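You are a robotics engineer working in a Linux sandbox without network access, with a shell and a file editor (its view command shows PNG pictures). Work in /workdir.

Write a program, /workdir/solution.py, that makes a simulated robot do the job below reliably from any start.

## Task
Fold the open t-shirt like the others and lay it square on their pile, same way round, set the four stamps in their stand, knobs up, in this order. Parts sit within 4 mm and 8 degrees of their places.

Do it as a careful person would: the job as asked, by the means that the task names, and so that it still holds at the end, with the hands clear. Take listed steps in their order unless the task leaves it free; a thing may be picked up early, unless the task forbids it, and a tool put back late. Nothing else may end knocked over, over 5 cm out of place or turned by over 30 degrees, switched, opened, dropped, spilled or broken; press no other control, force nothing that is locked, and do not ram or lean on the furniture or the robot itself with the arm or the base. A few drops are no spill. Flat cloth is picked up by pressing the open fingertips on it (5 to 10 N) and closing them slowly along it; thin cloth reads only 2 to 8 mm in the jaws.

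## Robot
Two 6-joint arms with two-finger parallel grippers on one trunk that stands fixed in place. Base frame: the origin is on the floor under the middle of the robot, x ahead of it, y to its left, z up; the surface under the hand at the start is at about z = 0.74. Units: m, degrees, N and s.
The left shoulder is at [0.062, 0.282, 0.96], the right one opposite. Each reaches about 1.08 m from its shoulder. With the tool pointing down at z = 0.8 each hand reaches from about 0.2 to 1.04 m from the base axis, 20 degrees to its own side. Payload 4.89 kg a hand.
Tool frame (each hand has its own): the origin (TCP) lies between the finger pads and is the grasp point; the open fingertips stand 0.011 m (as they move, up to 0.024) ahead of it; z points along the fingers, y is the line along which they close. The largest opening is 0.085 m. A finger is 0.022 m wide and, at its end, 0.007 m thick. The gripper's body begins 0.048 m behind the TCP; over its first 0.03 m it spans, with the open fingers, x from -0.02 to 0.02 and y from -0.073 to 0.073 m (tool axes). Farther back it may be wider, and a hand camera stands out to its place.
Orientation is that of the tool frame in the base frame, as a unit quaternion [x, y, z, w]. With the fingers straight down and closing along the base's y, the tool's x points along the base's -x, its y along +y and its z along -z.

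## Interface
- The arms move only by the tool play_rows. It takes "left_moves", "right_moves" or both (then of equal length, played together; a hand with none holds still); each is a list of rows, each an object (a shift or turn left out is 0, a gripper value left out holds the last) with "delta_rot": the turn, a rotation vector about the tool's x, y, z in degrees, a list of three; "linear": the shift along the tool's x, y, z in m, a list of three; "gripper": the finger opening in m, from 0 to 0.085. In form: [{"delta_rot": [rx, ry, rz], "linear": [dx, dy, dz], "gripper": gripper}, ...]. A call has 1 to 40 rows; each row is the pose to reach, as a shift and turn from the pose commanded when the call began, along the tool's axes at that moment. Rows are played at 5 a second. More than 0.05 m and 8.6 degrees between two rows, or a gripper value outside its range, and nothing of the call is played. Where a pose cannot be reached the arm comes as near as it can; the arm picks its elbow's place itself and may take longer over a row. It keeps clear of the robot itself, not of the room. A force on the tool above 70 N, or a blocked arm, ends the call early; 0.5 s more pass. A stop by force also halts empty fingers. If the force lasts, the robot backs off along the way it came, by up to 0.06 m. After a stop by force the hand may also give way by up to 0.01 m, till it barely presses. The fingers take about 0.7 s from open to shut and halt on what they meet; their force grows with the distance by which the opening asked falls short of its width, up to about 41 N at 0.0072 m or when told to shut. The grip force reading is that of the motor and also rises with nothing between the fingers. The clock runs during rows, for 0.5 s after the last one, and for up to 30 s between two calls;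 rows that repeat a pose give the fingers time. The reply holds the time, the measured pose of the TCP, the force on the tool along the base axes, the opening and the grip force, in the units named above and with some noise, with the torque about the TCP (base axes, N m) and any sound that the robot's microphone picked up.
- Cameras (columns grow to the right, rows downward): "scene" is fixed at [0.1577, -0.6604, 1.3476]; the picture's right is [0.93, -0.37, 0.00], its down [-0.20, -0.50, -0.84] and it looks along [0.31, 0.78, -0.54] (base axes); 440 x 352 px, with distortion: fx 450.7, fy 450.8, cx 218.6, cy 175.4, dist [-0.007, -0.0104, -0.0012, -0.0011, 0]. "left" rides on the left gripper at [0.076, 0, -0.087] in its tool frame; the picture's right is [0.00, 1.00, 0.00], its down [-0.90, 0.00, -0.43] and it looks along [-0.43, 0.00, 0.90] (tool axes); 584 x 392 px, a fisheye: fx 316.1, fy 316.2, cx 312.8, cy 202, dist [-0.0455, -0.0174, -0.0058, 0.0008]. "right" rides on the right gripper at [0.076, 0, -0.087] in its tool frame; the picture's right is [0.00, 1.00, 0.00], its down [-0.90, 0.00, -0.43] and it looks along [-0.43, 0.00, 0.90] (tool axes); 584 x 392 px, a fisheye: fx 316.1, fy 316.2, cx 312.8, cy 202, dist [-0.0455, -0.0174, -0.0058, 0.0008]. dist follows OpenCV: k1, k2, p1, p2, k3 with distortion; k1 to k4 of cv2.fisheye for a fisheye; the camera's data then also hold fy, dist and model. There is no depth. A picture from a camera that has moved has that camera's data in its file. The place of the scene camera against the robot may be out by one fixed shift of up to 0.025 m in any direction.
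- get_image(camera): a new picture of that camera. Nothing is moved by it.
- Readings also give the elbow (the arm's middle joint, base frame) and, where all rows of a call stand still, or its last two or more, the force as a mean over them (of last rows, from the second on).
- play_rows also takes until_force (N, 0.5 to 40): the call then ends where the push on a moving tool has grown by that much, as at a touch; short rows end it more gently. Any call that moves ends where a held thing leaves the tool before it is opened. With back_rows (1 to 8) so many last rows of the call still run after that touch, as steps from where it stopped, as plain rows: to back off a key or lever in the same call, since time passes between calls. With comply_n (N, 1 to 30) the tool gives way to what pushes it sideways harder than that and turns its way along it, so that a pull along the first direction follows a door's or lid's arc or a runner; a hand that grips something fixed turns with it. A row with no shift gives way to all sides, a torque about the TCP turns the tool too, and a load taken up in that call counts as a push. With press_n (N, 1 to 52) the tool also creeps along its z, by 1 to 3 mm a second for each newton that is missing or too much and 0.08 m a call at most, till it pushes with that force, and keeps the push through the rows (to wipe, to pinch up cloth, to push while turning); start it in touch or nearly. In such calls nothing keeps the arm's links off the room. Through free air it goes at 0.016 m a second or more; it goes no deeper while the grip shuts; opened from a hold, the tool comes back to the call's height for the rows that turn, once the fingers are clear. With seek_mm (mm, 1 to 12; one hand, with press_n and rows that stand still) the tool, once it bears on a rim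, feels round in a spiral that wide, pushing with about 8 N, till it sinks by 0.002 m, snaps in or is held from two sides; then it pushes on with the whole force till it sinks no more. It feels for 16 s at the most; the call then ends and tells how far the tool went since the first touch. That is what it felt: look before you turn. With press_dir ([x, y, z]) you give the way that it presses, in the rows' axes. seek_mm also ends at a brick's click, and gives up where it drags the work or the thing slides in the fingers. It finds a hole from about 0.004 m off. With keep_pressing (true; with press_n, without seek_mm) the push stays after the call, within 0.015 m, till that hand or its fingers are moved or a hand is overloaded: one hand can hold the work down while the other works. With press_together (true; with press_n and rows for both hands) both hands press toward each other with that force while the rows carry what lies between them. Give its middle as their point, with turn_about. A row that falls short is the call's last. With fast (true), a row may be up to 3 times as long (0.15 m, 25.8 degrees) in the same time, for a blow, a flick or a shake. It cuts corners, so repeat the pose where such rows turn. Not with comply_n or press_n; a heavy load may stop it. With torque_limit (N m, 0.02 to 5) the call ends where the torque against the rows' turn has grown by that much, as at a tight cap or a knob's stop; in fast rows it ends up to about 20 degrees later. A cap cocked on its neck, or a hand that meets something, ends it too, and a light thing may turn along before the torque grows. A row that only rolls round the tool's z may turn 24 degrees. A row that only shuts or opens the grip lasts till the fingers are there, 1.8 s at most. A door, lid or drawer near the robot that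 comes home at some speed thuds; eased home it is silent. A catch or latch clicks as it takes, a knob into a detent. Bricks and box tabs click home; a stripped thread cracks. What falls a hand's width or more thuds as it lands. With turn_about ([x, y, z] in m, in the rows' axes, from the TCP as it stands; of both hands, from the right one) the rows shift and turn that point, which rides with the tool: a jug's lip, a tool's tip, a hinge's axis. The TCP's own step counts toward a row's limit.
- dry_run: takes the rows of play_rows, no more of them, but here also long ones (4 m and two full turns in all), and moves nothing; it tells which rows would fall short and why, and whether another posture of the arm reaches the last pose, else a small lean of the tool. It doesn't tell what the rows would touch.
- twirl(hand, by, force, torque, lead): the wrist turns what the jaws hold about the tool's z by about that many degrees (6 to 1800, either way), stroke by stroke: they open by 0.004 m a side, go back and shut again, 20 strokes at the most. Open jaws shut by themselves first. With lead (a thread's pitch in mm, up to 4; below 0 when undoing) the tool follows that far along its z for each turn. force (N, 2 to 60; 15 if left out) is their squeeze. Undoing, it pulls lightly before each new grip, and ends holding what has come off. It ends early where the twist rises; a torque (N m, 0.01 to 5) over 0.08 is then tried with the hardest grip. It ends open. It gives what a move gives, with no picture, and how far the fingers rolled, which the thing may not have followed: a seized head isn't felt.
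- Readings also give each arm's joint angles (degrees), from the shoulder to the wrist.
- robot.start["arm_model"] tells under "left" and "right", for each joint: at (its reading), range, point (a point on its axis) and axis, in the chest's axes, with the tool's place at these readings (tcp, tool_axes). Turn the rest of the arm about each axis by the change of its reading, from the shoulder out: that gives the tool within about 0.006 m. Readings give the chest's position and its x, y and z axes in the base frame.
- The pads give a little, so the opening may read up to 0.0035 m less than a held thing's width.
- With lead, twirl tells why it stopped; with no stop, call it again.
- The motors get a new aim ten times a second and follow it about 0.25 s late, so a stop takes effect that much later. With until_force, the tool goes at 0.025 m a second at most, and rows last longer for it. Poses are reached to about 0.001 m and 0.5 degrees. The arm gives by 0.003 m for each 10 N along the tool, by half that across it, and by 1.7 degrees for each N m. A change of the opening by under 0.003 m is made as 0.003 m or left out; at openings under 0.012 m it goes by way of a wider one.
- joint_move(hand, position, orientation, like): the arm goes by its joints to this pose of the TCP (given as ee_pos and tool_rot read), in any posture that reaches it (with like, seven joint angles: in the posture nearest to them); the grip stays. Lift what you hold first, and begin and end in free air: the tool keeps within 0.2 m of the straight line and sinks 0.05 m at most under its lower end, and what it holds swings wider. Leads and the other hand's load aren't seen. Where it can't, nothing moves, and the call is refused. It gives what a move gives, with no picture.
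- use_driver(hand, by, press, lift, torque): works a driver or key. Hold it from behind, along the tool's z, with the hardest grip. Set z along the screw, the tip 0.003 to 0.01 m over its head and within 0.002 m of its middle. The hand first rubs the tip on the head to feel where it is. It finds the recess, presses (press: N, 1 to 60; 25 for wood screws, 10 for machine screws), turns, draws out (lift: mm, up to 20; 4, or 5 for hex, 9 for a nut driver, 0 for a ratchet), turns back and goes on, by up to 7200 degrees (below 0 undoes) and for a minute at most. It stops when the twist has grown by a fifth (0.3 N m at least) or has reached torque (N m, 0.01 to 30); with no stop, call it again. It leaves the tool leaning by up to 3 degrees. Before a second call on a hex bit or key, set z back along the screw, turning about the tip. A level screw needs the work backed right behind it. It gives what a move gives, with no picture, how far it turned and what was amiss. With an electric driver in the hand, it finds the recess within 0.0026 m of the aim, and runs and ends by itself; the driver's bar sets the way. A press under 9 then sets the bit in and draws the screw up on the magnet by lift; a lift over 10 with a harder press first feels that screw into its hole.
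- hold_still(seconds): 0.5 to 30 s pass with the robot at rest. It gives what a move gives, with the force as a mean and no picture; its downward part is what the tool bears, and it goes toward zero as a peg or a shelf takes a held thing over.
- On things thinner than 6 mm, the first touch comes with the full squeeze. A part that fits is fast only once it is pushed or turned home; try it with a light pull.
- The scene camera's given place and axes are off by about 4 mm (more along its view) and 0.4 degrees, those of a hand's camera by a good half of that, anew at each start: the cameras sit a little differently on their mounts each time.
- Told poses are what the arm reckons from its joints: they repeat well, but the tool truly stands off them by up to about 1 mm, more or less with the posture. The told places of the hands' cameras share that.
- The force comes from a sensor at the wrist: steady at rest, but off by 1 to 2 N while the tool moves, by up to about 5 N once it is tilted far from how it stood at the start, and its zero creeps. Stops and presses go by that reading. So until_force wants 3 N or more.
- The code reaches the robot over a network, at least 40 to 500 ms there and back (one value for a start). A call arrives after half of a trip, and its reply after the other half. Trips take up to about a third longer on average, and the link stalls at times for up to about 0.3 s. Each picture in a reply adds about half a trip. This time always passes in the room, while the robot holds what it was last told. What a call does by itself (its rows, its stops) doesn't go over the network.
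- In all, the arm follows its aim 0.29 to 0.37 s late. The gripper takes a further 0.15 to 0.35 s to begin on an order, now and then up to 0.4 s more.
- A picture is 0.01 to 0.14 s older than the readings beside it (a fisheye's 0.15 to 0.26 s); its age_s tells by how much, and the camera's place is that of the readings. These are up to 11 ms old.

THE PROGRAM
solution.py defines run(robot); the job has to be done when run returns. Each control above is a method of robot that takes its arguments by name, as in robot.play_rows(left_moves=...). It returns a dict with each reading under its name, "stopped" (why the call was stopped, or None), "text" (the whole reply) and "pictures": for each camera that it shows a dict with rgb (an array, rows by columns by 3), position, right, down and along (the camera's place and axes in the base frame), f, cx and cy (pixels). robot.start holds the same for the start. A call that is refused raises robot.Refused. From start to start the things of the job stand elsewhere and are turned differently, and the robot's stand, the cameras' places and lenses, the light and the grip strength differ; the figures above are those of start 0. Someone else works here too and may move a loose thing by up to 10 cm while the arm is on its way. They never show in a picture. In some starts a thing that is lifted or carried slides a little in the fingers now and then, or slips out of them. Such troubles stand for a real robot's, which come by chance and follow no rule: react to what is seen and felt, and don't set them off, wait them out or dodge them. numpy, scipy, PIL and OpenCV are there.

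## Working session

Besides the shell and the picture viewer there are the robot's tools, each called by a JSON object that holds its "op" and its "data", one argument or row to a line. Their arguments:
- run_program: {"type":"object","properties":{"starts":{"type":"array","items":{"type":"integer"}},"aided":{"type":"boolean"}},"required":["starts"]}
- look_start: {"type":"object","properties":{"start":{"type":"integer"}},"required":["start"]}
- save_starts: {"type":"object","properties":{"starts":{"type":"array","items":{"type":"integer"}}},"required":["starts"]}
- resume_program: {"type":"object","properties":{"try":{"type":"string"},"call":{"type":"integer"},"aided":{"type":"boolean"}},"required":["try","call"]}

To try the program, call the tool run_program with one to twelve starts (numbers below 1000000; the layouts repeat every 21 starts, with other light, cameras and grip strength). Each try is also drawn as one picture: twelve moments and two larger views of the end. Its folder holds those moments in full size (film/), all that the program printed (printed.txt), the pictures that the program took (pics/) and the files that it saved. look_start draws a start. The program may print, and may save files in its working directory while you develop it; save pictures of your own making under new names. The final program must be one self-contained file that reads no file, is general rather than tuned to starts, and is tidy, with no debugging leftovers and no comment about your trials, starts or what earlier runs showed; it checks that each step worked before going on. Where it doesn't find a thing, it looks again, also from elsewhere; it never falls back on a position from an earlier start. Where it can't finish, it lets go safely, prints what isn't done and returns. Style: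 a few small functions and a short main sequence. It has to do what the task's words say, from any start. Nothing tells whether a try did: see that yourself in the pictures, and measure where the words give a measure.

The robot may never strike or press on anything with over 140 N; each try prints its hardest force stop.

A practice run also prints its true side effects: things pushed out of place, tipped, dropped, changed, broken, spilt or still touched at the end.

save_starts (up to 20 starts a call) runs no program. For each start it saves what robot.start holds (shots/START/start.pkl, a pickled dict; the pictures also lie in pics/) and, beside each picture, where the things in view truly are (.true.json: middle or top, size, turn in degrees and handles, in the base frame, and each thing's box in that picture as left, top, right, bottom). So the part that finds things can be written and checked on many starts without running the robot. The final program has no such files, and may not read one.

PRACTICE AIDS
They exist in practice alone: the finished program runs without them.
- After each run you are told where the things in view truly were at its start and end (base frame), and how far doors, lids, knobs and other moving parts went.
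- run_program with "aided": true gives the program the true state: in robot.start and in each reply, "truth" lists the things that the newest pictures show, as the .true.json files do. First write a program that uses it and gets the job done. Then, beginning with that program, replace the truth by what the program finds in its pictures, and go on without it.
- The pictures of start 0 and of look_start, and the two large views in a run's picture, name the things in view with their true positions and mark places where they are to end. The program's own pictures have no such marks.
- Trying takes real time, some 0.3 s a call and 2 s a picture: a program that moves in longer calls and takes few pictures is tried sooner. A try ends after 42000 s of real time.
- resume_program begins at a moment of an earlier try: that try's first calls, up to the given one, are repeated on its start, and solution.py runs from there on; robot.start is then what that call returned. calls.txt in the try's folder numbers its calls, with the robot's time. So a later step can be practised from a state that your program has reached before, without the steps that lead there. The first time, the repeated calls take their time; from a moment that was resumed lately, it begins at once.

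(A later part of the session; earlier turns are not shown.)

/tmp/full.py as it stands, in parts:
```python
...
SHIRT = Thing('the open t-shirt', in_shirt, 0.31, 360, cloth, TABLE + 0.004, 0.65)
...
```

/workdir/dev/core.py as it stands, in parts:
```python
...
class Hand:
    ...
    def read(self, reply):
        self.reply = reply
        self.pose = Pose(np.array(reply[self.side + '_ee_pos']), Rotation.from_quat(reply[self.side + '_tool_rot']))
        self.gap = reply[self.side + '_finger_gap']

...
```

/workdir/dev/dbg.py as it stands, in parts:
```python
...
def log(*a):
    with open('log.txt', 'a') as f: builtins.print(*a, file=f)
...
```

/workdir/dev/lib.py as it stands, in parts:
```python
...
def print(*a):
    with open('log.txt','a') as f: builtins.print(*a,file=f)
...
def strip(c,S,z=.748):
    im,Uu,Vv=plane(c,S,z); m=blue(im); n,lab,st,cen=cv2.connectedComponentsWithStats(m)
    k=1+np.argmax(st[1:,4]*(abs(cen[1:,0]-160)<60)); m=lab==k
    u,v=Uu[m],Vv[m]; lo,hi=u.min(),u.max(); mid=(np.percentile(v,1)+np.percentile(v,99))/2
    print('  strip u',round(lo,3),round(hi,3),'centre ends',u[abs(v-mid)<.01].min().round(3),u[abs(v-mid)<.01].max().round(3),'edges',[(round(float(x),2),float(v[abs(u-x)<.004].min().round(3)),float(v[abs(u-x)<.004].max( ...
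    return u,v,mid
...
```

{"op": "run_program", "data": {
  "starts": [3,9,14,17,0,11,8,1,5,2,6,18],
  "aided": true
}}

```text
start 3: the program ran to its end; ended at 192 s after 151 calls; force stops 0; side effects: none; picture: runs/022_start3/film.png
truly, at the start (base frame, m): blue t-shirt middle [0.744, 0.25, 0.742], its own corners (two of the hem, then the upper outer ends) [[0.966, 0.428, 0.742], [0.984, 0.096, 0.742], [0.642, -0.008, 0.743], [0.616, 0.496, 0.743]], the middle of its top edge [0.541, 0.239, 0.742], 100% lying open; round stamp middle [0.789, 0.005, 0.763], turned -69.0 degrees; round stamp middle [0.901, -0.16, 0.763], turned -62.0 degrees; round stamp middle [0.863, 0.042, 0.763], turned -89.0 degrees; round stamp middle [0.83, -0.077, 0.763], turned 30.0 degrees; stamp stand middle [0.685, -0.15, 0.749], turned 90.0 degrees; napkin middle [0.37, 0.26, 0.741], its own corners [[0.206, 0.127, 0.741], [0.502, 0.097, 0.742], [0.528, 0.392, 0.741], [0.242, 0.422, 0.741]], 99% lying open; hexagonal resist block middle [0.5, 0.545, 0.758], turned -73.0 degrees; blue indigo pot middle [0.425, 0.545, 0.766], turned -90.0 degrees; kit case middle [0.395, -0.11, 0.757], turned -90.0 degrees; triangular resist block middle [0.356, 0.547, 0.758], turned -73.0 degrees
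truly, at the end (base frame, m): blue t-shirt middle [0.798, 0.694, 0.796], its own corners (two of the hem, then the upper outer ends) [[0.79, 0.57, 0.776], [0.725, 0.69, 0.803], [0.793, 0.619, 0.81], [0.75, 0.758, 0.803]], the middle of its top edge [0.703, 0.665, 0.785], 24% lying open; round stamp middle [0.789, 0.005, 0.763], turned -69.0 degrees; round stamp middle [0.901, -0.16, 0.763], turned -62.0 degrees; round stamp middle [0.863, 0.042, 0.763], turned -89.0 degrees; round stamp middle [0.83, -0.077, 0.763], turned 30.0 degrees; stamp stand middle [0.685, -0.15, 0.749], turned 90.0 degrees; folded blue t-shirt middle [0.791, 0.684, 0.771], turned 107.0 degrees; folded blue t-shirt middle [0.793, 0.676, 0.75], turned 104.0 degrees; kit case middle [0.395, -0.11, 0.757], turned -90.0 degrees; hexagonal resist block middle [0.5, 0.545, 0.758], turned -73.0 degrees; square resist block middle [0.462, 0.625, 0.758], turned -73.0 degrees; blue indigo pot middle [0.425, 0.545, 0.766], turned -90.0 degrees

start 9: the program ran to its end; ended at 199 s after 169 calls; force stops 0; side effects: none; picture: runs/022_start9/film.png
truly, at the start (base frame, m): blue t-shirt middle [0.744, 0.25, 0.742], its own corners (two of the hem, then the upper outer ends) [[0.966, 0.428, 0.742], [0.984, 0.096, 0.742], [0.642, -0.008, 0.743], [0.616, 0.496, 0.743]], the middle of its top edge [0.541, 0.239, 0.742], 100% lying open; round stamp middle [0.874, 0.031, 0.763], turned -140.0 degrees; round stamp middle [0.849, -0.147, 0.763], turned 6.0 degrees; round stamp middle [0.84, -0.058, 0.763], turned 106.0 degrees; round stamp middle [0.955, -0.162, 0.763], turned -105.0 degrees; kit case middle [0.395, -0.11, 0.757], turned -90.0 degrees; stamp stand middle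 [0.685, -0.15, 0.749], turned 90.0 degrees; hexagonal resist block middle [0.5, 0.545, 0.758], turned -73.0 degrees; blue indigo pot middle [0.425, 0.545, 0.766], turned -90.0 degrees; folded blue t-shirt middle [0.776, 0.655, 0.771], turned 98.0 degrees
truly, at the end (base frame, m): blue t-shirt middle [0.789, 0.666, 0.793], its own corners (two of the hem, then the upper outer ends) [[0.68, 0.578, 0.788], [0.708, 0.698, 0.783], [0.789, 0.589, 0.798], [0.76, 0.731, 0.798]], the middle of its top edge [0.687, 0.644, 0.784], 26% lying open; round stamp middle [0.874, 0.031, 0.763], turned -140.0 degrees; round stamp middle [0.849, -0.147, 0.763], turned 6.0 degrees; round stamp middle [0.84, -0.058, 0.763], turned 106.0 degrees; round stamp middle [0.955, -0.162, 0.763], turned -105.0 degrees; stamp stand middle [0.685, -0.15, 0.749], turned 90.0 degrees; folded blue t-shirt middle [0.776, 0.647, 0.75], turned 95.0 degrees; folded blue t-shirt middle [0.767, 0.684, 0.771], turned 107.0 degrees; hexagonal resist block middle [0.5, 0.545, 0.758], turned -73.0 degrees; kit case middle [0.395, -0.11, 0.757], turned -90.0 degrees; square resist block middle [0.462, 0.625, 0.758], turned -73.0 degrees; blue indigo pot middle [0.425, 0.545, 0.766], turned -90.0 degrees

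start 14: the program ran to its end; ended at 215 s after 162 calls; force stops 0; side effects: none; picture: runs/022_start14/film.png
truly, at the start (base frame, m): blue t-shirt middle [0.744, 0.25, 0.742], its own corners (two of the hem, then the upper outer ends) [[0.966, 0.428, 0.742], [0.984, 0.096, 0.742], [0.642, -0.008, 0.743], [0.616, 0.496, 0.743]], the middle of its top edge [0.541, 0.239, 0.742], 100% lying open; round stamp middle [0.831, 0.015, 0.763], turned 92.0 degrees; round stamp middle [0.949, -0.202, 0.763], turned -81.0 degrees; round stamp middle [0.773, -0.263, 0.763], turned 153.0 degrees; round stamp middle [0.817, -0.178, 0.763], turned -119.0 degrees; kit case middle [0.395, -0.11, 0.757], turned -90.0 degrees; napkin middle [0.37, 0.26, 0.741], its own corners [[0.206, 0.127, 0.741], [0.502, 0.097, 0.742], [0.528, 0.392, 0.741], [0.242, 0.422, 0.741]], 99% lying open; stamp stand middle [0.685, -0.15, 0.749], turned 90.0 degrees
truly, at the end (base frame, m): blue t-shirt middle [0.778, 0.685, 0.795], its own corners (two of the hem, then the upper outer ends) [[0.787, 0.662, 0.798], [0.698, 0.686, 0.788], [0.763, 0.684, 0.794], [0.732, 0.724, 0.799]], the middle of its top edge [0.68, 0.631, 0.786], 26% lying open; round stamp middle [0.831, 0.015, 0.763], turned 92.0 degrees; round stamp middle [0.949, -0.202, 0.763], turned -81.0 degrees; round stamp middle [0.773, -0.263, 0.763], turned 153.0 degrees; round stamp middle [0.817, -0.178, 0.763], turned -119.0 degrees; stamp stand middle [0.685, -0.15, 0.749], turned 90.0 degrees; folded blue t-shirt middle [0.762, 0.675, 0.75], turned 110.0 degrees; folded blue t-shirt middle [0.75, 0.692, 0.771], turned 120.0 degrees; kit case middle [0.395, -0.11, 0.757], turned -90.0 degrees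; hexagonal resist block middle [0.5, 0.545, 0.758], turned -73.0 degrees; square resist block middle [0.462, 0.625, 0.758], turned -73.0 degrees; blue indigo pot middle [0.425, 0.545, 0.766], turned -90.0 degrees

start 17: the program ran to its end; ended at 287 s after 214 calls; force stops 0; side effects: none; picture: runs/022_start17/film.png
truly, at the start (base frame, m): blue t-shirt middle [0.744, 0.25, 0.742], its own corners (two of the hem, then the upper outer ends) [[0.966, 0.428, 0.742], [0.984, 0.096, 0.742], [0.642, -0.008, 0.743], [0.616, 0.496, 0.743]], the middle of its top edge [0.541, 0.239, 0.742], 100% lying open; round stamp middle [0.871, -0.106, 0.763], turned 81.0 degrees; round stamp middle [0.946, -0.071, 0.763], turned -66.0 degrees; round stamp middle [0.923, -0.187, 0.763], turned -144.0 degrees; round stamp middle [0.842, -0.003, 0.763], turned 104.0 degrees; kit case middle [0.395, -0.11, 0.757], turned -90.0 degrees; stamp stand middle [0.685, -0.15, 0.749], turned 90.0 degrees; hexagonal resist block middle [0.5, 0.545, 0.758], turned -73.0 degrees; blue indigo pot middle [0.425, 0.545, 0.766], turned -90.0 degrees; napkin middle [0.37, 0.26, 0.741], its own corners [[0.206, 0.127, 0.741], [0.502, 0.097, 0.742], [0.528, 0.392, 0.741], [0.242, 0.422, 0.741]], 99% lying open; folded blue t-shirt middle [0.776, 0.65, 0.771], turned 77.0 degrees; folded blue t-shirt middle [0.778, 0.648, 0.75], turned 74.0 degrees; square resist block middle [0.462, 0.625, 0.758], turned -73.0 degrees; triangular resist block middle [0.356, 0.547, 0.758], turned -73.0 degrees
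truly, at the end (base frame, m): blue t-shirt middle [0.794, 0.635, 0.792], its own corners (two of the hem, then the upper outer ends) [[0.686, 0.581, 0.759], [0.738, 0.655, 0.783], [0.792, 0.651, 0.793], [0.794, 0.705, 0.795]], the middle of its top edge [0.708, 0.658, 0.783], 26% lying open; round stamp middle [0.871, -0.106, 0.763], turned 81.0 degrees; round stamp middle [0.946, -0.071, 0.763], turned -66.0 degrees; round stamp middle [0.923, -0.187, 0.763], turned -144.0 degrees; round stamp middle [0.842, -0.003, 0.763], turned 104.0 degrees; stamp stand middle [0.685, -0.15, 0.749], turned 90.0 degrees; folded blue t-shirt middle [0.778, 0.648, 0.75], turned 74.0 degrees; folded blue t-shirt middle [0.779, 0.673, 0.771], turned 81.0 degrees; hexagonal resist block middle [0.5, 0.545, 0.758], turned -73.0 degrees; blue indigo pot middle [0.425, 0.545, 0.766], turned -90.0 degrees; square resist block middle [0.462, 0.625, 0.758], turned -73.0 degrees; kit case middle [0.395, -0.11, 0.757], turned -90.0 degrees; red madder pot middle [0.387, 0.625, 0.766], turned -90.0 degrees; triangular resist block middle [0.356, 0.547, 0.758], turned -73.0 degrees; napkin middle [0.37, 0.26, 0.741], its own corners [[0.206, 0.127, 0.741], [0.502, 0.097, 0.742], [0.528, 0.392, 0.741], [0.242, 0.422, 0.741]], 99% lying open

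start 0: the program ran to its end; ended at 160 s after 141 calls; force stops 0; side effects: none; picture: runs/022_start0/film.png
truly, at the start (base frame, m): blue t-shirt middle [0.506, -0.25, 0.742], its own corners (two of the hem, then the upper outer ends) [[0.283, -0.428, 0.742], [0.266, -0.096, 0.742], [0.608, 0.008, 0.743], [0.634, -0.496, 0.743]], the middle of its top edge [0.709, -0.239, 0.742], 100% lying open; round stamp middle [0.33, 0.109, 0.763], turned 72.0 degrees; round stamp middle [0.319, 0.242, 0.763], turned 2.0 degrees; round stamp middle [0.407, -0.052, 0.763], turned -17.0 degrees; round stamp middle [0.457, 0.216, 0.763], turned 17.0 degrees; stamp stand middle [0.565, 0.15, 0.749], turned -90.0 degrees; kit case middle [0.855, 0.11, 0.757], turned 90.0 degrees; napkin middle [0.88, -0.26, 0.741], its own corners [[1.044, -0.128, 0.741], [0.748, -0.097, 0.742], [0.722, -0.392, 0.741], [1.008, -0.422, 0.741]], 99% lying open; hexagonal resist block middle [0.75, -0.545, 0.758], turned 107.0 degrees
truly, at the end (base frame, m): blue t-shirt middle [0.454, -0.625, 0.798], its own corners (two of the hem, then the upper outer ends) [[0.546, -0.588, 0.789], [0.461, -0.655, 0.791], [0.501, -0.556, 0.799], [0.471, -0.705, 0.804]], the middle of its top edge [0.558, -0.636, 0.783], 23% lying open; round stamp middle [0.33, 0.109, 0.763], turned 72.0 degrees; round stamp middle [0.319, 0.242, 0.763], turned 2.0 degrees; round stamp middle [0.407, -0.052, 0.763], turned -17.0 degrees; round stamp middle [0.457, 0.216, 0.763], turned 17.0 degrees; folded blue t-shirt middle [0.464, -0.624, 0.75], turned -100.0 degrees; kit case middle [0.855, 0.11, 0.757], turned 90.0 degrees; stamp stand middle [0.565, 0.15, 0.749], turned -90.0 degrees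; folded blue t-shirt middle [0.464, -0.647, 0.771], turned -92.0 degrees; hexagonal resist block middle [0.75, -0.545, 0.758], turned 107.0 degrees; blue indigo pot middle [0.825, -0.545, 0.766], turned 90.0 degrees; square resist block middle [0.788, -0.625, 0.758], turned 107.0 degrees; napkin middle [0.88, -0.26, 0.741], its own corners [[1.044, -0.128, 0.741], [0.748, -0.097, 0.742], [0.722, -0.392, 0.741], [1.008, -0.422, 0.741]], 99% lying open; red madder pot middle [0.863, -0.625, 0.766], turned 90.0 degrees; triangular resist block middle [0.893, -0.547, 0.758], turned 107.0 degrees

start 11: the program ran to its end; ended at 213 s after 154 calls; force stops 0; side effects: none; picture: runs/022_start11/film.png
truly, at the start (base frame, m): blue t-shirt middle [0.506, -0.25, 0.742], its own corners (two of the hem, then the upper outer ends) [[0.283, -0.428, 0.742], [0.266, -0.096, 0.742], [0.608, 0.008, 0.743], [0.634, -0.496, 0.743]], the middle of its top edge [0.709, -0.239, 0.742], 100% lying open; round stamp middle [0.33, 0.267, 0.763], turned 78.0 degrees; round stamp middle [0.392, 0.081, 0.763], turned 101.0 degrees; round stamp middle [0.371, 0.16, 0.763], turned -15.0 degrees; round stamp middle [0.44, 0.239, 0.763], turned -103.0 degrees; stamp stand middle [0.565, 0.15, 0.749], turned -90.0 degrees; kit case middle [0.855, 0.11, 0.757], turned 90.0 degrees
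truly, at the end (base frame, m): blue t-shirt middle [0.504, -0.641, 0.793], its own corners (two of the hem, then the upper outer ends) [[0.645, -0.61, 0.796], [0.516, -0.683, 0.787], [0.54, -0.576, 0.799], [0.559, -0.611, 0.791]], the middle of its top edge [0.608, -0.662, 0.789], 29% lying open; round stamp middle [0.33, 0.267, 0.763], turned 78.0 degrees; round stamp middle [0.392, 0.081, 0.763], turned 101.0 degrees; round stamp middle [0.371, 0.16, 0.763], turned -15.0 degrees; round stamp middle [0.44, 0.239, 0.763], turned -103.0 degrees; hexagonal resist block middle [0.75, -0.545, 0.758], turned 107.0 degrees; folded blue t-shirt middle [0.522, -0.631, 0.75], turned -111.0 degrees; folded blue t-shirt middle [0.522, -0.643, 0.771], turned -107.0 degrees; kit case middle [0.855, 0.11, 0.757], turned 90.0 degrees; stamp stand middle [0.565, 0.15, 0.749], turned -90.0 degrees; blue indigo pot middle [0.825, -0.545, 0.766], turned 90.0 degrees; square resist block middle [0.788, -0.625, 0.758], turned 107.0 degrees; triangular resist block middle [0.893, -0.547, 0.758], turned 107.0 degrees; red madder pot middle [0.863, -0.625, 0.766], turned 90.0 degrees; napkin middle [0.88, -0.26, 0.741], its own corners [[1.044, -0.128, 0.741], [0.748, -0.097, 0.742], [0.722, -0.392, 0.741], [1.008, -0.422, 0.741]], 99% lying open; purple logwood pot middle [0.938, -0.625, 0.766], turned 90.0 degrees

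start 8: the program ran to its end; ended at 173 s after 141 calls; force stops 0; side effects: none; picture: runs/022_start8/film.png
truly, at the start (base frame, m): blue t-shirt middle [0.506, -0.25, 0.742], its own corners (two of the hem, then the upper outer ends) [[0.283, -0.428, 0.742], [0.266, -0.096, 0.742], [0.608, 0.008, 0.743], [0.634, -0.496, 0.743]], the middle of its top edge [0.709, -0.239, 0.742], 100% lying open; round stamp middle [0.372, 0.023, 0.763], turned 159.0 degrees; round stamp middle [0.34, 0.112, 0.763], turned -35.0 degrees; round stamp middle [0.453, 0.128, 0.763], turned 5.0 degrees; round stamp middle [0.429, 0.231, 0.763], turned -81.0 degrees; stamp stand middle [0.565, 0.15, 0.749], turned -90.0 degrees; napkin middle [0.88, -0.26, 0.741], its own corners [[1.044, -0.128, 0.741], [0.748, -0.097, 0.742], [0.722, -0.392, 0.741], [1.008, -0.422, 0.741]], 99% lying open; kit case middle [0.855, 0.11, 0.757], turned 90.0 degrees; hexagonal resist block middle [0.75, -0.545, 0.758], turned 107.0 degrees
truly, at the end (base frame, m): blue t-shirt middle [0.426, -0.622, 0.796], its own corners (two of the hem, then the upper outer ends) [[0.482, -0.508, 0.796], [0.436, -0.619, 0.798], [0.434, -0.549, 0.806], [0.46, -0.692, 0.801]], the middle of its top edge [0.531, -0.602, 0.783], 24% lying open; round stamp middle [0.372, 0.023, 0.763], turned 159.0 degrees; round stamp middle [0.34, 0.112, 0.763], turned -35.0 degrees; round stamp middle [0.453, 0.128, 0.763], turned 5.0 degrees; round stamp middle [0.429, 0.231, 0.763], turned -81.0 degrees; folded blue t-shirt middle [0.437, -0.609, 0.771], turned -80.0 degrees; folded blue t-shirt middle [0.437, -0.6, 0.75], turned -83.0 degrees; stamp stand middle [0.565, 0.15, 0.749], turned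 -90.0 degrees; kit case middle [0.855, 0.11, 0.757], turned 90.0 degrees; hexagonal resist block middle [0.75, -0.545, 0.758], turned 107.0 degrees

start 1: the program ran to its end; ended at 214 s after 185 calls; force stops 0; side effects: none; picture: runs/022_start1/film.png
truly, at the start (base frame, m): blue t-shirt middle [0.744, 0.2, 0.742], its own corners (two of the hem, then the upper outer ends) [[0.966, 0.378, 0.742], [0.984, 0.046, 0.742], [0.642, -0.058, 0.743], [0.616, 0.446, 0.743]], the middle of its top edge [0.541, 0.189, 0.742], 100% lying open; round stamp middle [0.914, -0.312, 0.763], turned 148.0 degrees; round stamp middle [0.873, -0.218, 0.763], turned 143.0 degrees; round stamp middle [0.855, -0.135, 0.763], turned 81.0 degrees; round stamp middle [0.78, -0.216, 0.763], turned -12.0 degrees; napkin middle [0.37, 0.21, 0.741], its own corners [[0.206, 0.077, 0.741], [0.502, 0.047, 0.742], [0.528, 0.342, 0.741], [0.242, 0.372, 0.741]], 99% lying open; stamp stand middle [0.685, -0.2, 0.749], turned 90.0 degrees; kit case middle [0.395, -0.16, 0.757], turned -90.0 degrees
truly, at the end (base frame, m): blue t-shirt middle [0.759, 0.648, 0.795], its own corners (two of the hem, then the upper outer ends) [[0.767, 0.659, 0.79], [0.67, 0.65, 0.798], [0.753, 0.65, 0.797], [0.727, 0.705, 0.792]], the middle of its top edge [0.651, 0.619, 0.783], 26% lying open; round stamp middle [0.914, -0.312, 0.763], turned 148.0 degrees; round stamp middle [0.873, -0.218, 0.763], turned 143.0 degrees; round stamp middle [0.855, -0.135, 0.763], turned 81.0 degrees; round stamp middle [0.78, -0.216, 0.763], turned -12.0 degrees; stamp stand middle [0.685, -0.2, 0.749], turned 90.0 degrees; folded blue t-shirt middle [0.746, 0.638, 0.771], turned 108.0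 degrees; folded blue t-shirt middle [0.748, 0.631, 0.75], turned 105.0 degrees; hexagonal resist block middle [0.5, 0.495, 0.758], turned -73.0 degrees; kit case middle [0.395, -0.16, 0.757], turned -90.0 degrees; square resist block middle [0.462, 0.575, 0.758], turned -73.0 degrees; blue indigo pot middle [0.425, 0.495, 0.766], turned -90.0 degrees

start 5: the program ran to its end; ended at 207 s after 150 calls; force stops 0; side effects: none; picture: runs/022_start5/film.png
truly, at the start (base frame, m): blue t-shirt middle [0.744, 0.2, 0.742], its own corners (two of the hem, then the upper outer ends) [[0.966, 0.378, 0.742], [0.984, 0.046, 0.742], [0.642, -0.058, 0.743], [0.616, 0.446, 0.743]], the middle of its top edge [0.541, 0.189, 0.742], 100% lying open; round stamp middle [0.837, -0.062, 0.763], turned 48.0 degrees; round stamp middle [0.89, -0.214, 0.763], turned 178.0 degrees; round stamp middle [0.901, -0.299, 0.763], turned -14.0 degrees; round stamp middle [0.958, -0.092, 0.763], turned -167.0 degrees; stamp stand middle [0.685, -0.2, 0.749], turned 90.0 degrees; kit case middle [0.395, -0.16, 0.757], turned -90.0 degrees; napkin middle [0.37, 0.21, 0.741], its own corners [[0.206, 0.077, 0.741], [0.502, 0.047, 0.742], [0.528, 0.342, 0.741], [0.242, 0.372, 0.741]], 99% lying open; hexagonal resist block middle [0.5, 0.495, 0.758], turned -73.0 degrees; blue indigo pot middle [0.425, 0.495, 0.766], turned -90.0 degrees
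truly, at the end (base frame, m): blue t-shirt middle [0.794, 0.599, 0.796], its own corners (two of the hem, then the upper outer ends) [[0.724, 0.557, 0.79], [0.732, 0.659, 0.783], [0.766, 0.533, 0.81], [0.787, 0.68, 0.804]], the middle of its top edge [0.691, 0.614, 0.783], 24% lying open; round stamp middle [0.837, -0.062, 0.763], turned 48.0 degrees; round stamp middle [0.89, -0.214, 0.763], turned 178.0 degrees; round stamp middle [0.901, -0.299, 0.763], turned -14.0 degrees; round stamp middle [0.958, -0.092, 0.763], turned -167.0 degrees; stamp stand middle [0.685, -0.2, 0.749], turned 90.0 degrees; folded blue t-shirt middle [0.775, 0.587, 0.75], turned 72.0 degrees; folded blue t-shirt middle [0.775, 0.614, 0.771], turned 84.0 degrees; hexagonal resist block middle [0.5, 0.495, 0.758], turned -73.0 degrees; blue indigo pot middle [0.425, 0.495, 0.766], turned -90.0 degrees; square resist block middle [0.462, 0.575, 0.758], turned -73.0 degrees; kit case middle [0.395, -0.16, 0.757], turned -90.0 degrees; red madder pot middle [0.387, 0.575, 0.766], turned -90.0 degrees; triangular resist block middle [0.356, 0.497, 0.758], turned -73.0 degrees; napkin middle [0.37, 0.21, 0.741], its own corners [[0.206, 0.077, 0.741], [0.502, 0.047, 0.742], [0.528, 0.342, 0.741], [0.242, 0.372, 0.741]], 99% lying open

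start 2: the program ran to its end; ended at 181 s after 146 calls; force stops 0; side effects: none; picture: runs/022_start2/film.png
truly, at the start (base frame, m): blue t-shirt middle [0.744, 0.15, 0.742], its own corners (two of the hem, then the upper outer ends) [[0.966, 0.328, 0.742], [0.984, -0.004, 0.742], [0.642, -0.108, 0.743], [0.616, 0.396, 0.743]], the middle of its top edge [0.541, 0.139, 0.742], 100% lying open; round stamp middle [0.922, -0.083, 0.763], turned -154.0 degrees; round stamp middle [0.78, -0.139, 0.763], turned 20.0 degrees; round stamp middle [0.857, -0.17, 0.763], turned -144.0 degrees; round stamp middle [0.873, -0.365, 0.763], turned 126.0 degrees; napkin middle [0.37, 0.16, 0.741], its own corners [[0.206, 0.027, 0.741], [0.502, -0.003, 0.742], [0.528, 0.292, 0.741], [0.242, 0.322, 0.741]], 99% lying open; kit case middle [0.395, -0.21, 0.757], turned -90.0 degrees; stamp stand middle [0.685, -0.25, 0.749], turned 90.0 degrees; hexagonal resist block middle [0.5, 0.445, 0.758], turned -73.0 degrees; blue indigo pot middle [0.425, 0.445, 0.766], turned -90.0 degrees
truly, at the end (base frame, m): blue t-shirt middle [0.756, 0.528, 0.795], its own corners (two of the hem, then the upper outer ends) [[0.749, 0.434, 0.775], [0.682, 0.579, 0.783], [0.725, 0.46, 0.803], [0.743, 0.602, 0.795]], the middle of its top edge [0.65, 0.546, 0.783], 25% lying open; round stamp middle [0.922, -0.083, 0.763], turned -154.0 degrees; round stamp middle [0.78, -0.139, 0.763], turned 20.0 degrees; round stamp middle [0.857, -0.17, 0.763], turned -144.0 degrees; round stamp middle [0.873, -0.365, 0.763], turned 126.0 degrees; stamp stand middle [0.685, -0.25, 0.749], turned 90.0 degrees; folded blue t-shirt middle [0.741, 0.53, 0.75], turned 75.0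 degrees; folded blue t-shirt middle [0.74, 0.543, 0.771], turned 80.0 degrees; hexagonal resist block middle [0.5, 0.445, 0.758], turned -73.0 degrees; blue indigo pot middle [0.425, 0.445, 0.766], turned -90.0 degrees; square resist block middle [0.462, 0.525, 0.758], turned -73.0 degrees; kit case middle [0.395, -0.21, 0.757], turned -90.0 degrees; napkin middle [0.37, 0.16, 0.741], its own corners [[0.206, 0.027, 0.741], [0.502, -0.003, 0.742], [0.528, 0.292, 0.741], [0.242, 0.322, 0.741]], 99% lying open; triangular resist block middle [0.356, 0.447, 0.758], turned -73.0 degrees; red madder pot middle [0.387, 0.525, 0.766], turned -90.0 degrees

start 6: the program ran to its end; ended at 195 s after 178 calls; force stops 0; side effects: none; picture: runs/022_start6/film.png
truly, at the start (base frame, m): blue t-shirt middle [0.744, 0.1, 0.742], its own corners (two of the hem, then the upper outer ends) [[0.966, 0.278, 0.742], [0.984, -0.054, 0.742], [0.642, -0.158, 0.743], [0.616, 0.346, 0.743]], the middle of its top edge [0.541, 0.089, 0.742], 100% lying open; round stamp middle [0.941, -0.304, 0.763], turned -176.0 degrees; round stamp middle [0.824, -0.414, 0.763], turned 106.0 degrees; round stamp middle [0.765, -0.201, 0.763], turned 160.0 degrees; round stamp middle [0.82, -0.318, 0.763], turned -175.0 degrees; stamp stand middle [0.685, -0.3, 0.749], turned 90.0 degrees; kit case middle [0.395, -0.26, 0.757], turned -90.0 degrees; hexagonal resist block middle [0.5, 0.395, 0.758], turned -73.0 degrees; napkin middle [0.37, 0.11, 0.741], its own corners [[0.206, -0.023, 0.741], [0.502, -0.053, 0.742], [0.528, 0.242, 0.741], [0.242, 0.272, 0.741]], 99% lying open; blue indigo pot middle [0.425, 0.395, 0.766], turned -90.0 degrees; square resist block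 middle [0.462, 0.475, 0.758], turned -73.0 degrees
truly, at the end (base frame, m): blue t-shirt middle [0.82, 0.495, 0.793], its own corners (two of the hem, then the upper outer ends) [[0.732, 0.397, 0.774], [0.746, 0.516, 0.783], [0.848, 0.425, 0.795], [0.791, 0.565, 0.795]], the middle of its top edge [0.729, 0.451, 0.792], 25% lying open; round stamp middle [0.941, -0.304, 0.763], turned -176.0 degrees; round stamp middle [0.824, -0.414, 0.763], turned 106.0 degrees; round stamp middle [0.765, -0.201, 0.763], turned 160.0 degrees; round stamp middle [0.82, -0.318, 0.763], turned -175.0 degrees; stamp stand middle [0.685, -0.3, 0.749], turned 90.0 degrees; folded blue t-shirt middle [0.794, 0.515, 0.771], turned 117.0 degrees; folded blue t-shirt middle [0.805, 0.501, 0.75], turned 115.0 degrees; kit case middle [0.395, -0.26, 0.757], turned -90.0 degrees

start 18: the program ran to its end; ended at 214 s after 234 calls; force stops 0; side effects: none; picture: runs/022_start18/film.png
truly, at the start (base frame, m): blue t-shirt middle [0.806, -0.25, 0.742], its own corners (two of the hem, then the upper outer ends) [[0.583, -0.428, 0.742], [0.566, -0.096, 0.742], [0.908, 0.008, 0.743], [0.934, -0.496, 0.743]], the middle of its top edge [1.009, -0.239, 0.742], 100% lying open; round stamp middle [0.771, 0.147, 0.763], turned -76.0 degrees; round stamp middle [0.657, 0.232, 0.763], turned -23.0 degrees; round stamp middle [0.722, 0.048, 0.763], turned -4.0 degrees; round stamp middle [0.6, 0.093, 0.763], turned -89.0 degrees
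truly, at the end (base frame, m): blue t-shirt middle [0.829, -0.638, 0.791], its own corners (two of the hem, then the upper outer ends) [[0.902, -0.498, 0.747], [0.953, -0.679, 0.787], [0.823, -0.573, 0.797], [0.831, -0.586, 0.787]], the middle of its top edge [0.924, -0.601, 0.787], 30% lying open; round stamp middle [0.771, 0.147, 0.763], turned -76.0 degrees; round stamp middle [0.657, 0.232, 0.763], turned -23.0 degrees; round stamp middle [0.722, 0.048, 0.763], turned -4.0 degrees; round stamp middle [0.6, 0.093, 0.763], turned -89.0 degrees; stamp stand middle [0.865, 0.15, 0.749], turned -90.0 degrees; folded blue t-shirt middle [0.831, -0.636, 0.75], turned -68.0 degrees; folded blue t-shirt middle [0.841, -0.655, 0.771], turned -68.0 degrees; hexagonal resist block middle [1.05, -0.545, 0.758], turned 107.0 degrees; kit case middle [1.155, 0.11, 0.757], turned 90.0 degrees; square resist block middle [1.088, -0.625, 0.758], turned 107.0 degrees; blue indigo pot middle [1.125, -0.545, 0.766], turned 90.0 degrees
```

```bash
cd /workdir; python3 dev/stages.py 022 3 9 14 17 0 11; cp out/m.png out/m1.png; python3 dev/stages.py 022 8 1 5 2 6 18; cp out/m.png out/m2.png; cat > dev/sum.sh <<'E'
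b=$1; shift; for s in "$@"; do f=runs/${b}_start$s/log.txt; echo $s top $(grep -E "^(extent|PRE|END|FIN)" $f | grep -oE "top_z.: [0-9.]+" | cut -c9-) gaps $(grep -E "^(pinch|fold grip)" $f | grep -oE "gap [0-9.]+" | cut -c7-) bad $(grep -cE "Traceback|NOT DONE" $f); done
E
bash dev/sum.sh 022 3 9 14 17 0 11 8 1 5 2 6 18
```

```text
3 top 0.767 0.793 0.832 0.82 gaps 0036 0036 004 0092 bad 0
9 top 0.767 0.789 0.783 0.828 0.819 gaps 0036 0036 0036 0088 bad 0
14 top 0.769 0.795 0.827 0.819 gaps 0035 0035 0043 0027 0084 bad 0
17 top 0.772 0.801 0.79 0.818 0.812 gaps 0037 0037 006 0023 0037 008 bad 0
0 top 0.768 0.798 0.839 0.822 gaps 0032 0032 0035 0095 bad 0
11 top 0.782 0.793 0.83 0.821 gaps 0041 0041 002 0071 0085 bad 0
8 top 0.767 0.804 0.831 0.825 gaps 004 0036 0044 01 bad 0
1 top 0.77 0.788 0.833 0.818 gaps 0035 0035 0035 0035 0032 0076 bad 0
5 top 0.767 0.808 0.831 0.821 gaps 0036 0036 0036 008 bad 0
2 top 0.768 0.794 0.825 0.816 gaps 0036 0036 004 0076 bad 0
6 top 0.771 0.794 0.828 0.822 gaps 0037 0037 0037 0059 0081 bad 0
18 top 0.783 0.79 0.784 0.824 0.812 gaps 0034 0034 0034 0084 bad 0
```

View /workdir/out/m1.png

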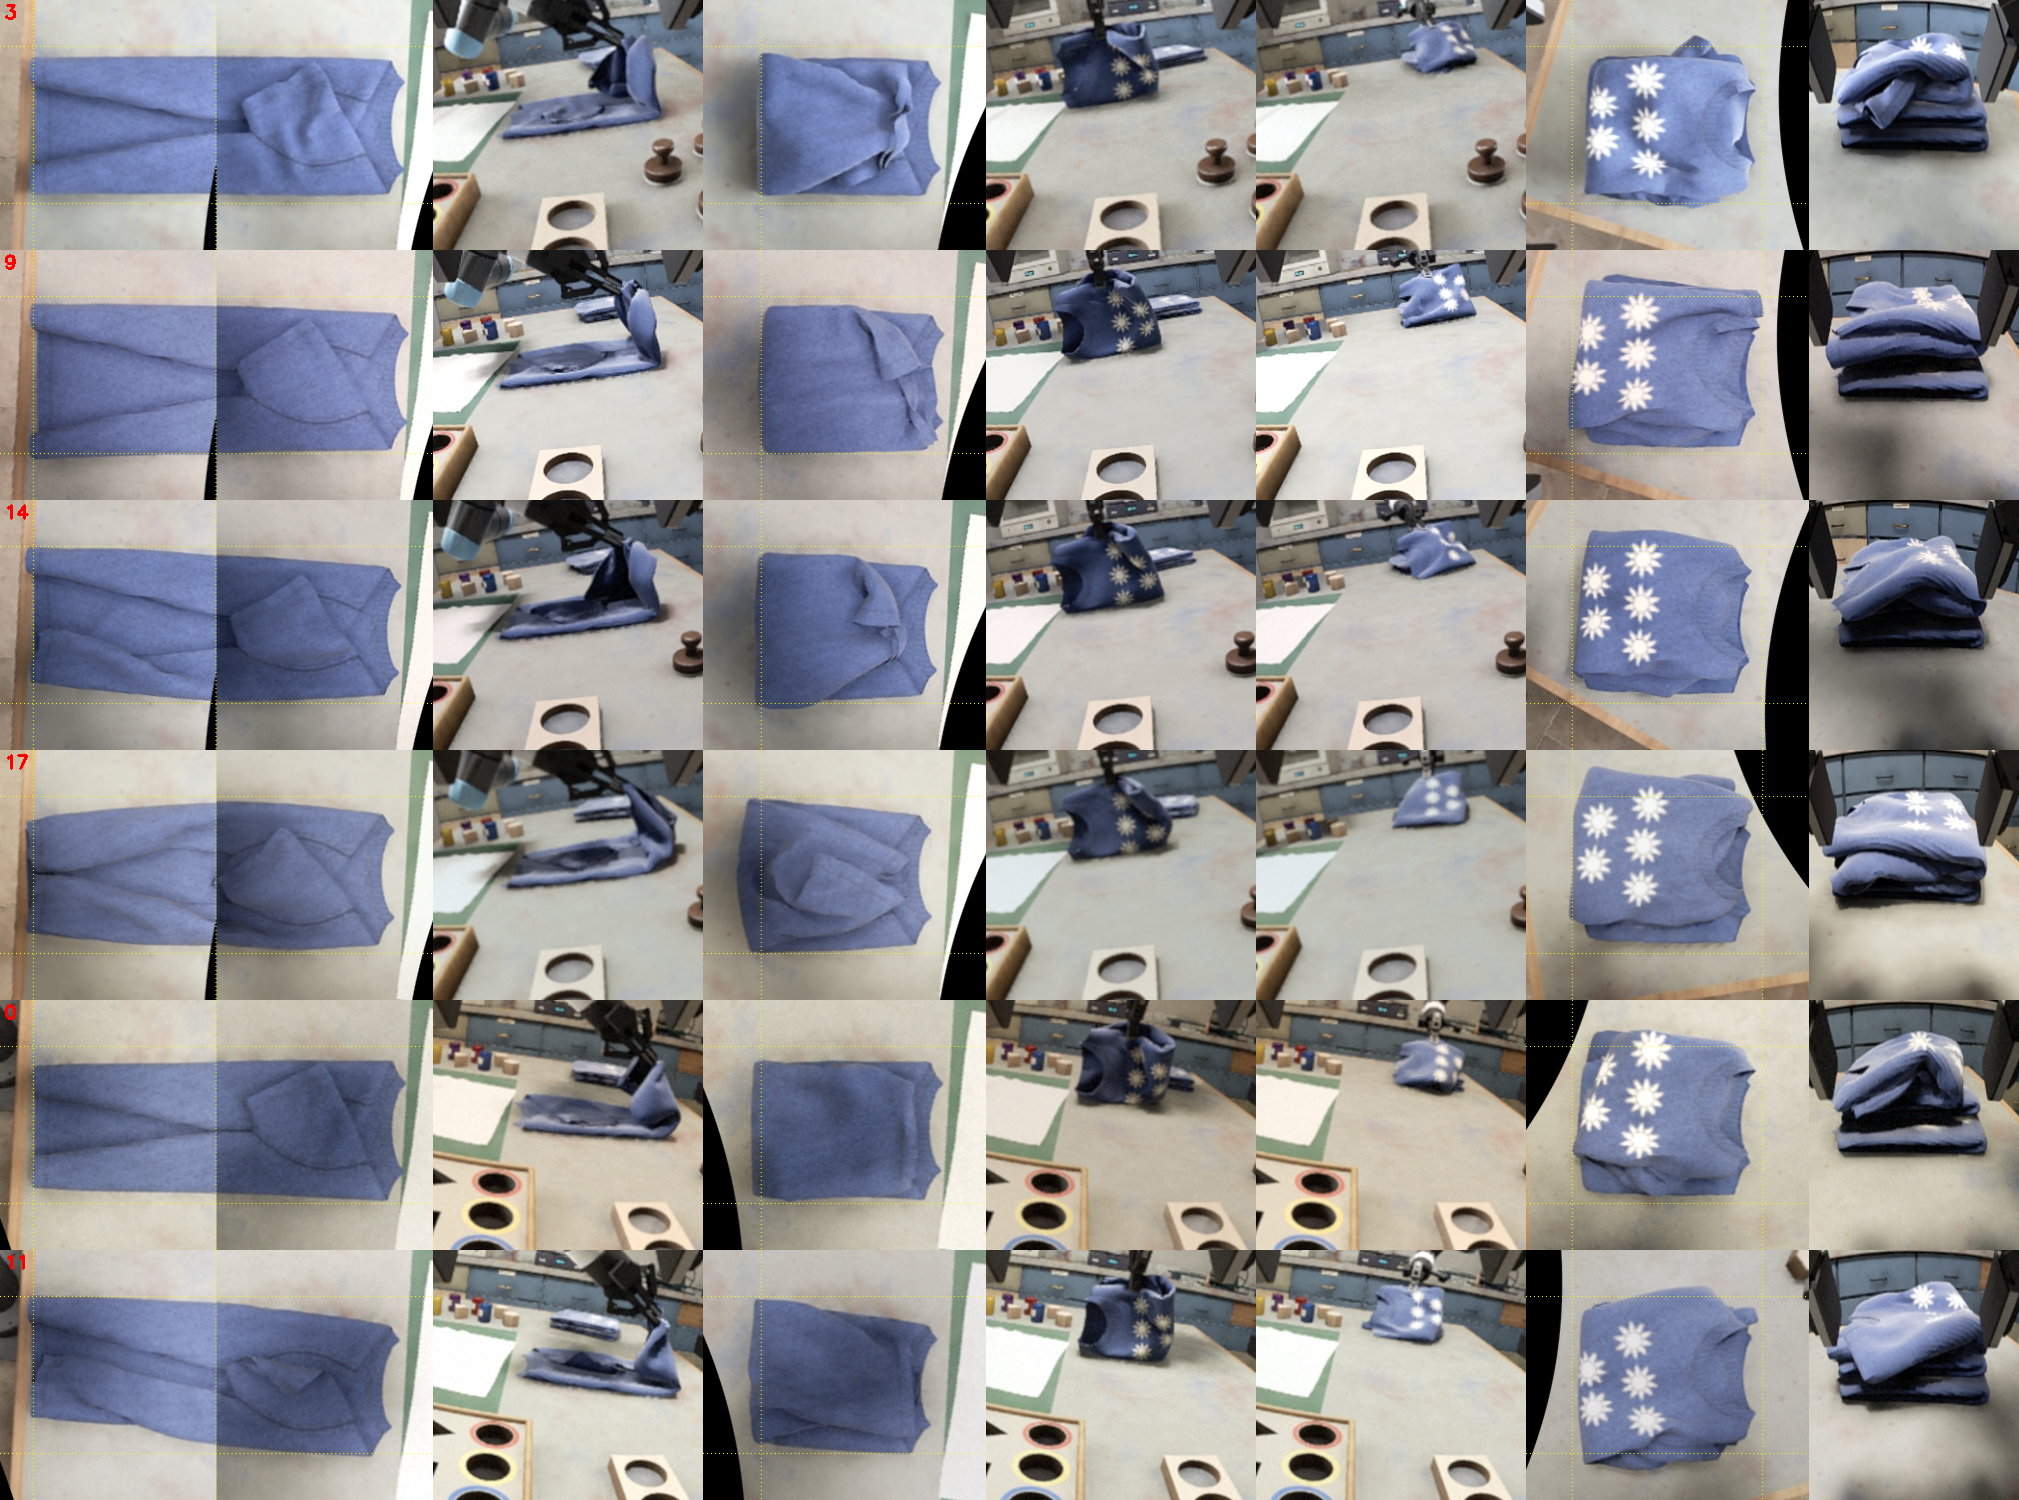

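View /workdir/out/m2.png

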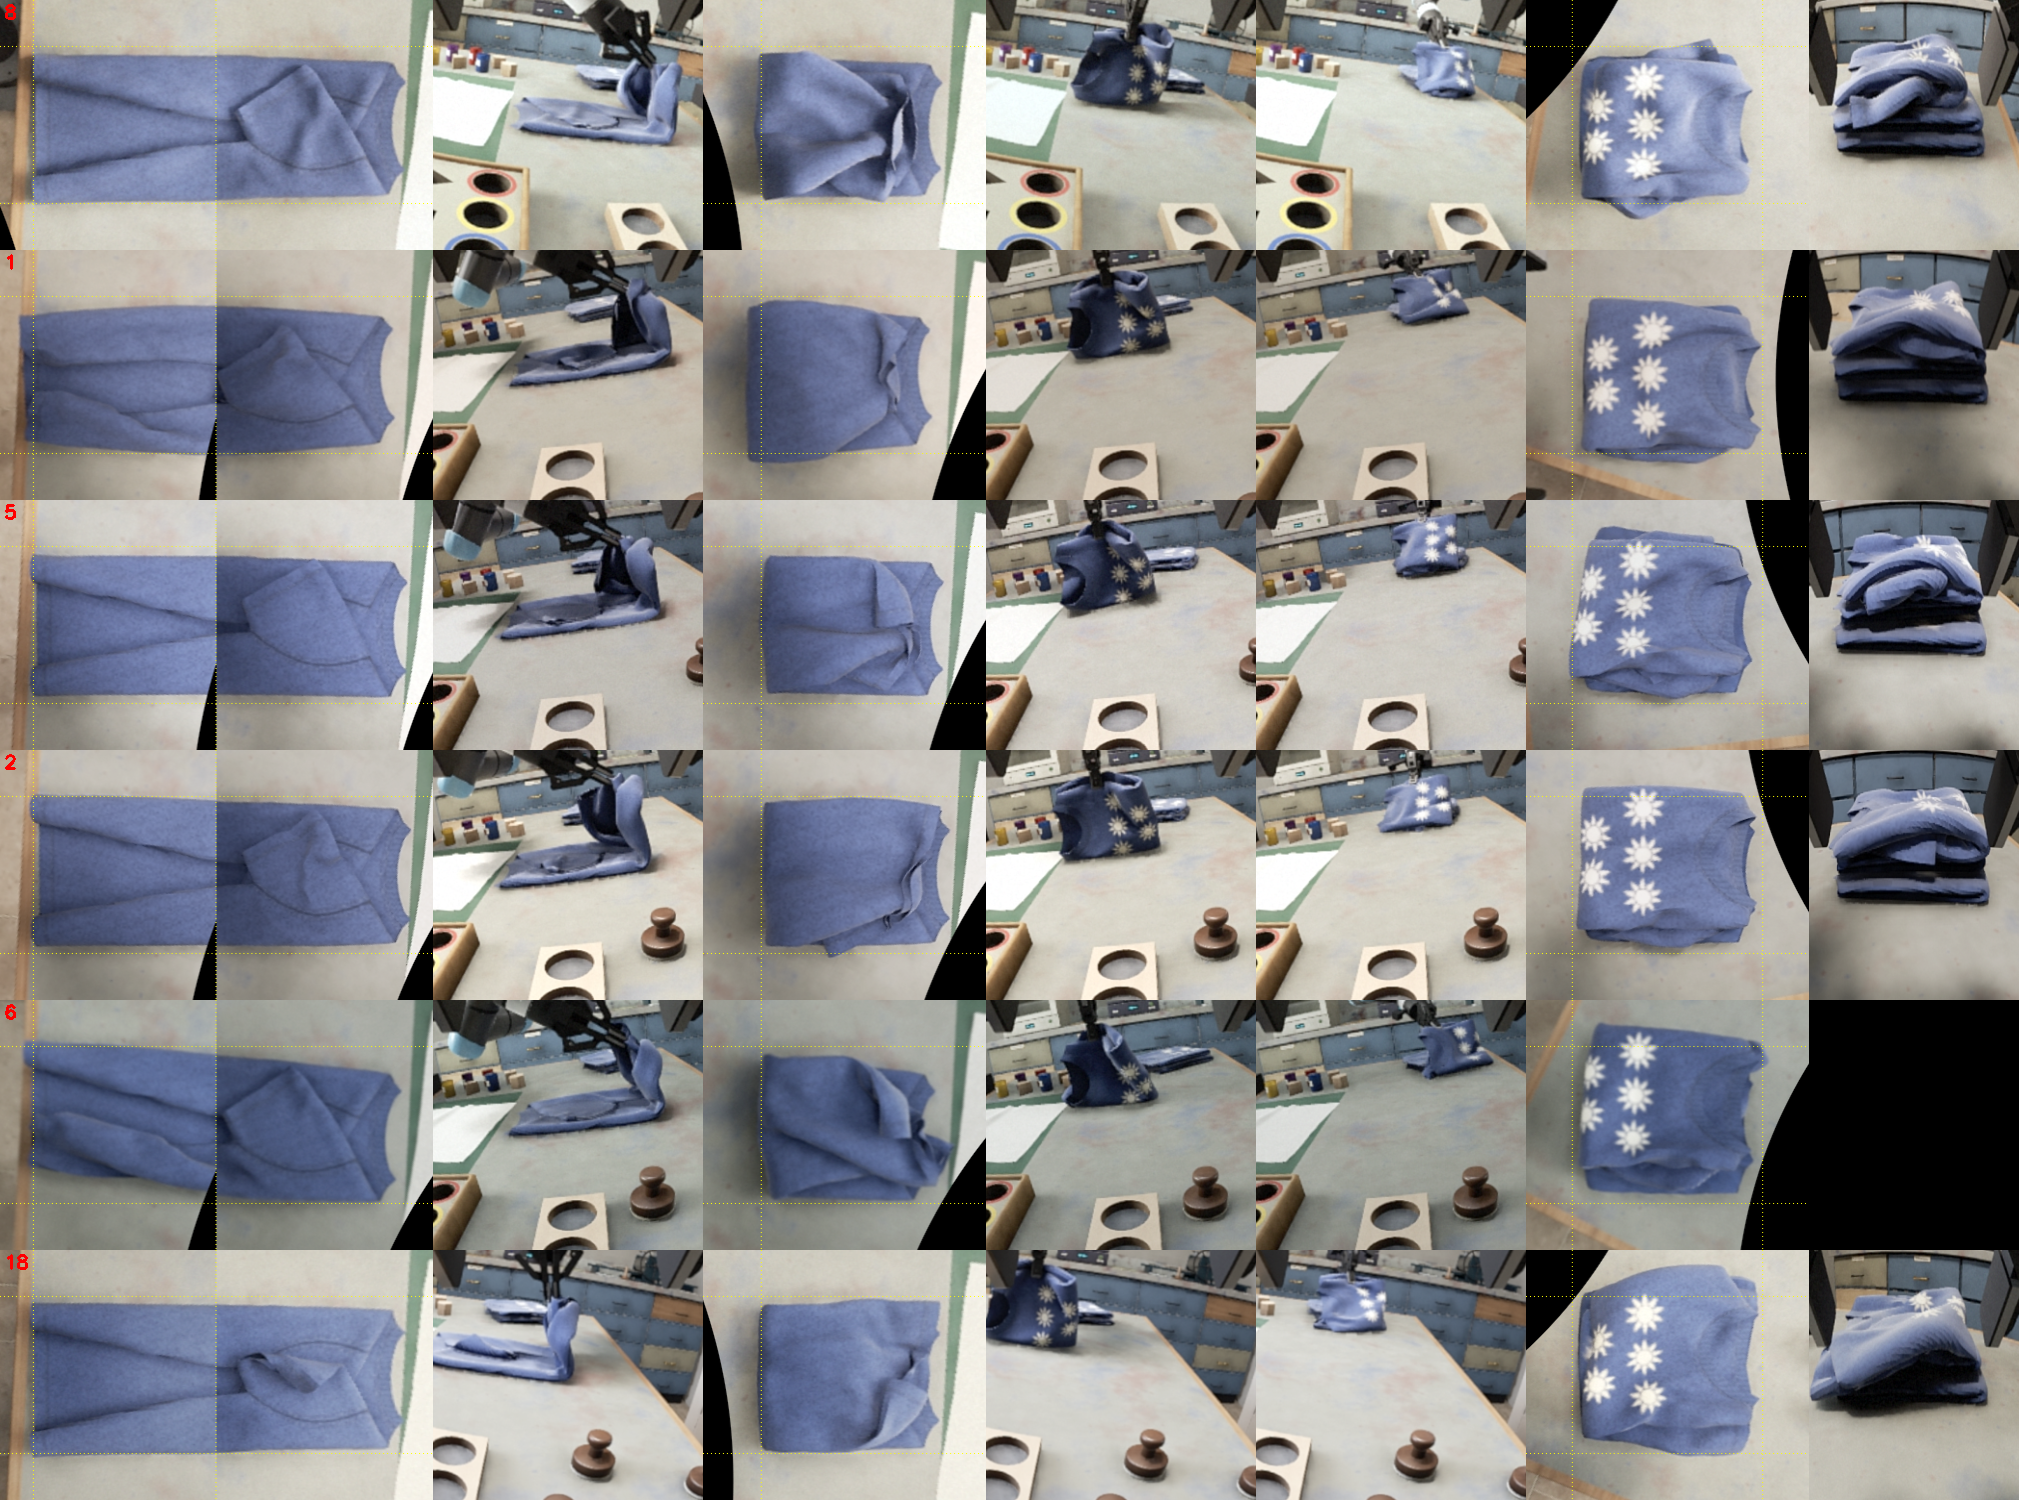

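```bash
cd /workdir
cat > dev/tr.py <<'E'
# tr.py batch starts : true hem corners / cuffs in the shirt frame (strip, packet) and in the pile frame (end)
import sys,glob,pickle,re,numpy as np
np.set_printoptions(precision=3,suppress=True,linewidth=200)
def L(f): return pickle.load(open(f,'rb'))
for s in sys.argv[2:]:
    d=f'/workdir/runs/{sys.argv[1]}_start{s}'; lg=open(d+'/log.txt').read()
    m=re.search(r'^SHIRT \[\s*(\S+)\s+(\S+)\s*\] (\S+)',lg,re.M); o=np.array([float(m[1]),float(m[2].strip(']'))]); head=float(m[3])
    def loc(p,o,h): a=np.radians(h); q=np.array(p)[:2]-o; return '(%d %d %d)'%(1000*(q@[np.cos(a),np.sin(a)]),1000*(q@[-np.sin(a),np.cos(a)]),1000*(p[2]-.74))
    out=s
    for tag in ('strip','packet'):
        f=sorted(glob.glob(f'{d}/snap*_{tag}.pkl'))
        if not f: continue
        t=[t for t in L(f[-1])[1] or [] if t['name']=='blue t-shirt']
        if t: out+=f' {tag} '+''.join(loc(p,o,head) for p in t[0]['own_corners'][:2 if tag=='packet' else 4])
    print(out)
E
python3 dev/tr.py 022 3 9 0 8 5 2 18 14 1; python3 - <<'E'
import pickle,glob,cv2,numpy as np
r=[]
for s in (3,9,0,2):
    d=f'/workdir/runs/022_start{s}'
    a=pickle.load(open(sorted(glob.glob(d+'/snap*_strip.pkl'))[1],'rb'))[0]['rgb'][20:250,200:430]
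    r.append(cv2.resize((255*(a/255)**.6).astype('u1'),None,fx=2,fy=2,interpolation=cv2.INTER_CUBIC))
cv2.imwrite('out/m.png',np.hstack(r)[...,::-1])
E
```

```text
3 strip (-210 -69 6)(-207 72 11)(121 -71 15)(125 65 25) packet (118 -45 14)(159 3 10)
9 strip (208 -22 5)(145 0 31)(111 -78 8)(113 63 14) packet (208 -22 4)(158 4 27)
0 strip (-207 -61 6)(-201 61 18)(133 -75 16)(133 65 24) packet (162 5 11)(110 0 22)
8 strip (-209 -75 7)(-204 77 10)(118 -74 16)(119 64 22) packet (153 -42 11)(107 -16 13)
5 strip (-210 -73 8)(-209 73 10)(117 -72 17)(125 67 26) packet (133 -3 13)(147 3 39)
2 strip (-209 -73 7)(-212 81 8)(113 -73 12)(123 64 27) packet (77 -96 19)(200 19 4)
18 strip (151 -8 31)(199 56 36)(109 -76 12)(114 -12 18) packet (177 -13 19)(197 64 30)
14 strip (-206 -2 9)(-216 80 7)(96 1 9)(113 51 20) packet (77 -25 24)(134 0 31)
1 strip (-220 -21 6)(-224 16 6)(80 -1 11)(89 54 22) packet (59 16 14)(153 14 8)
```

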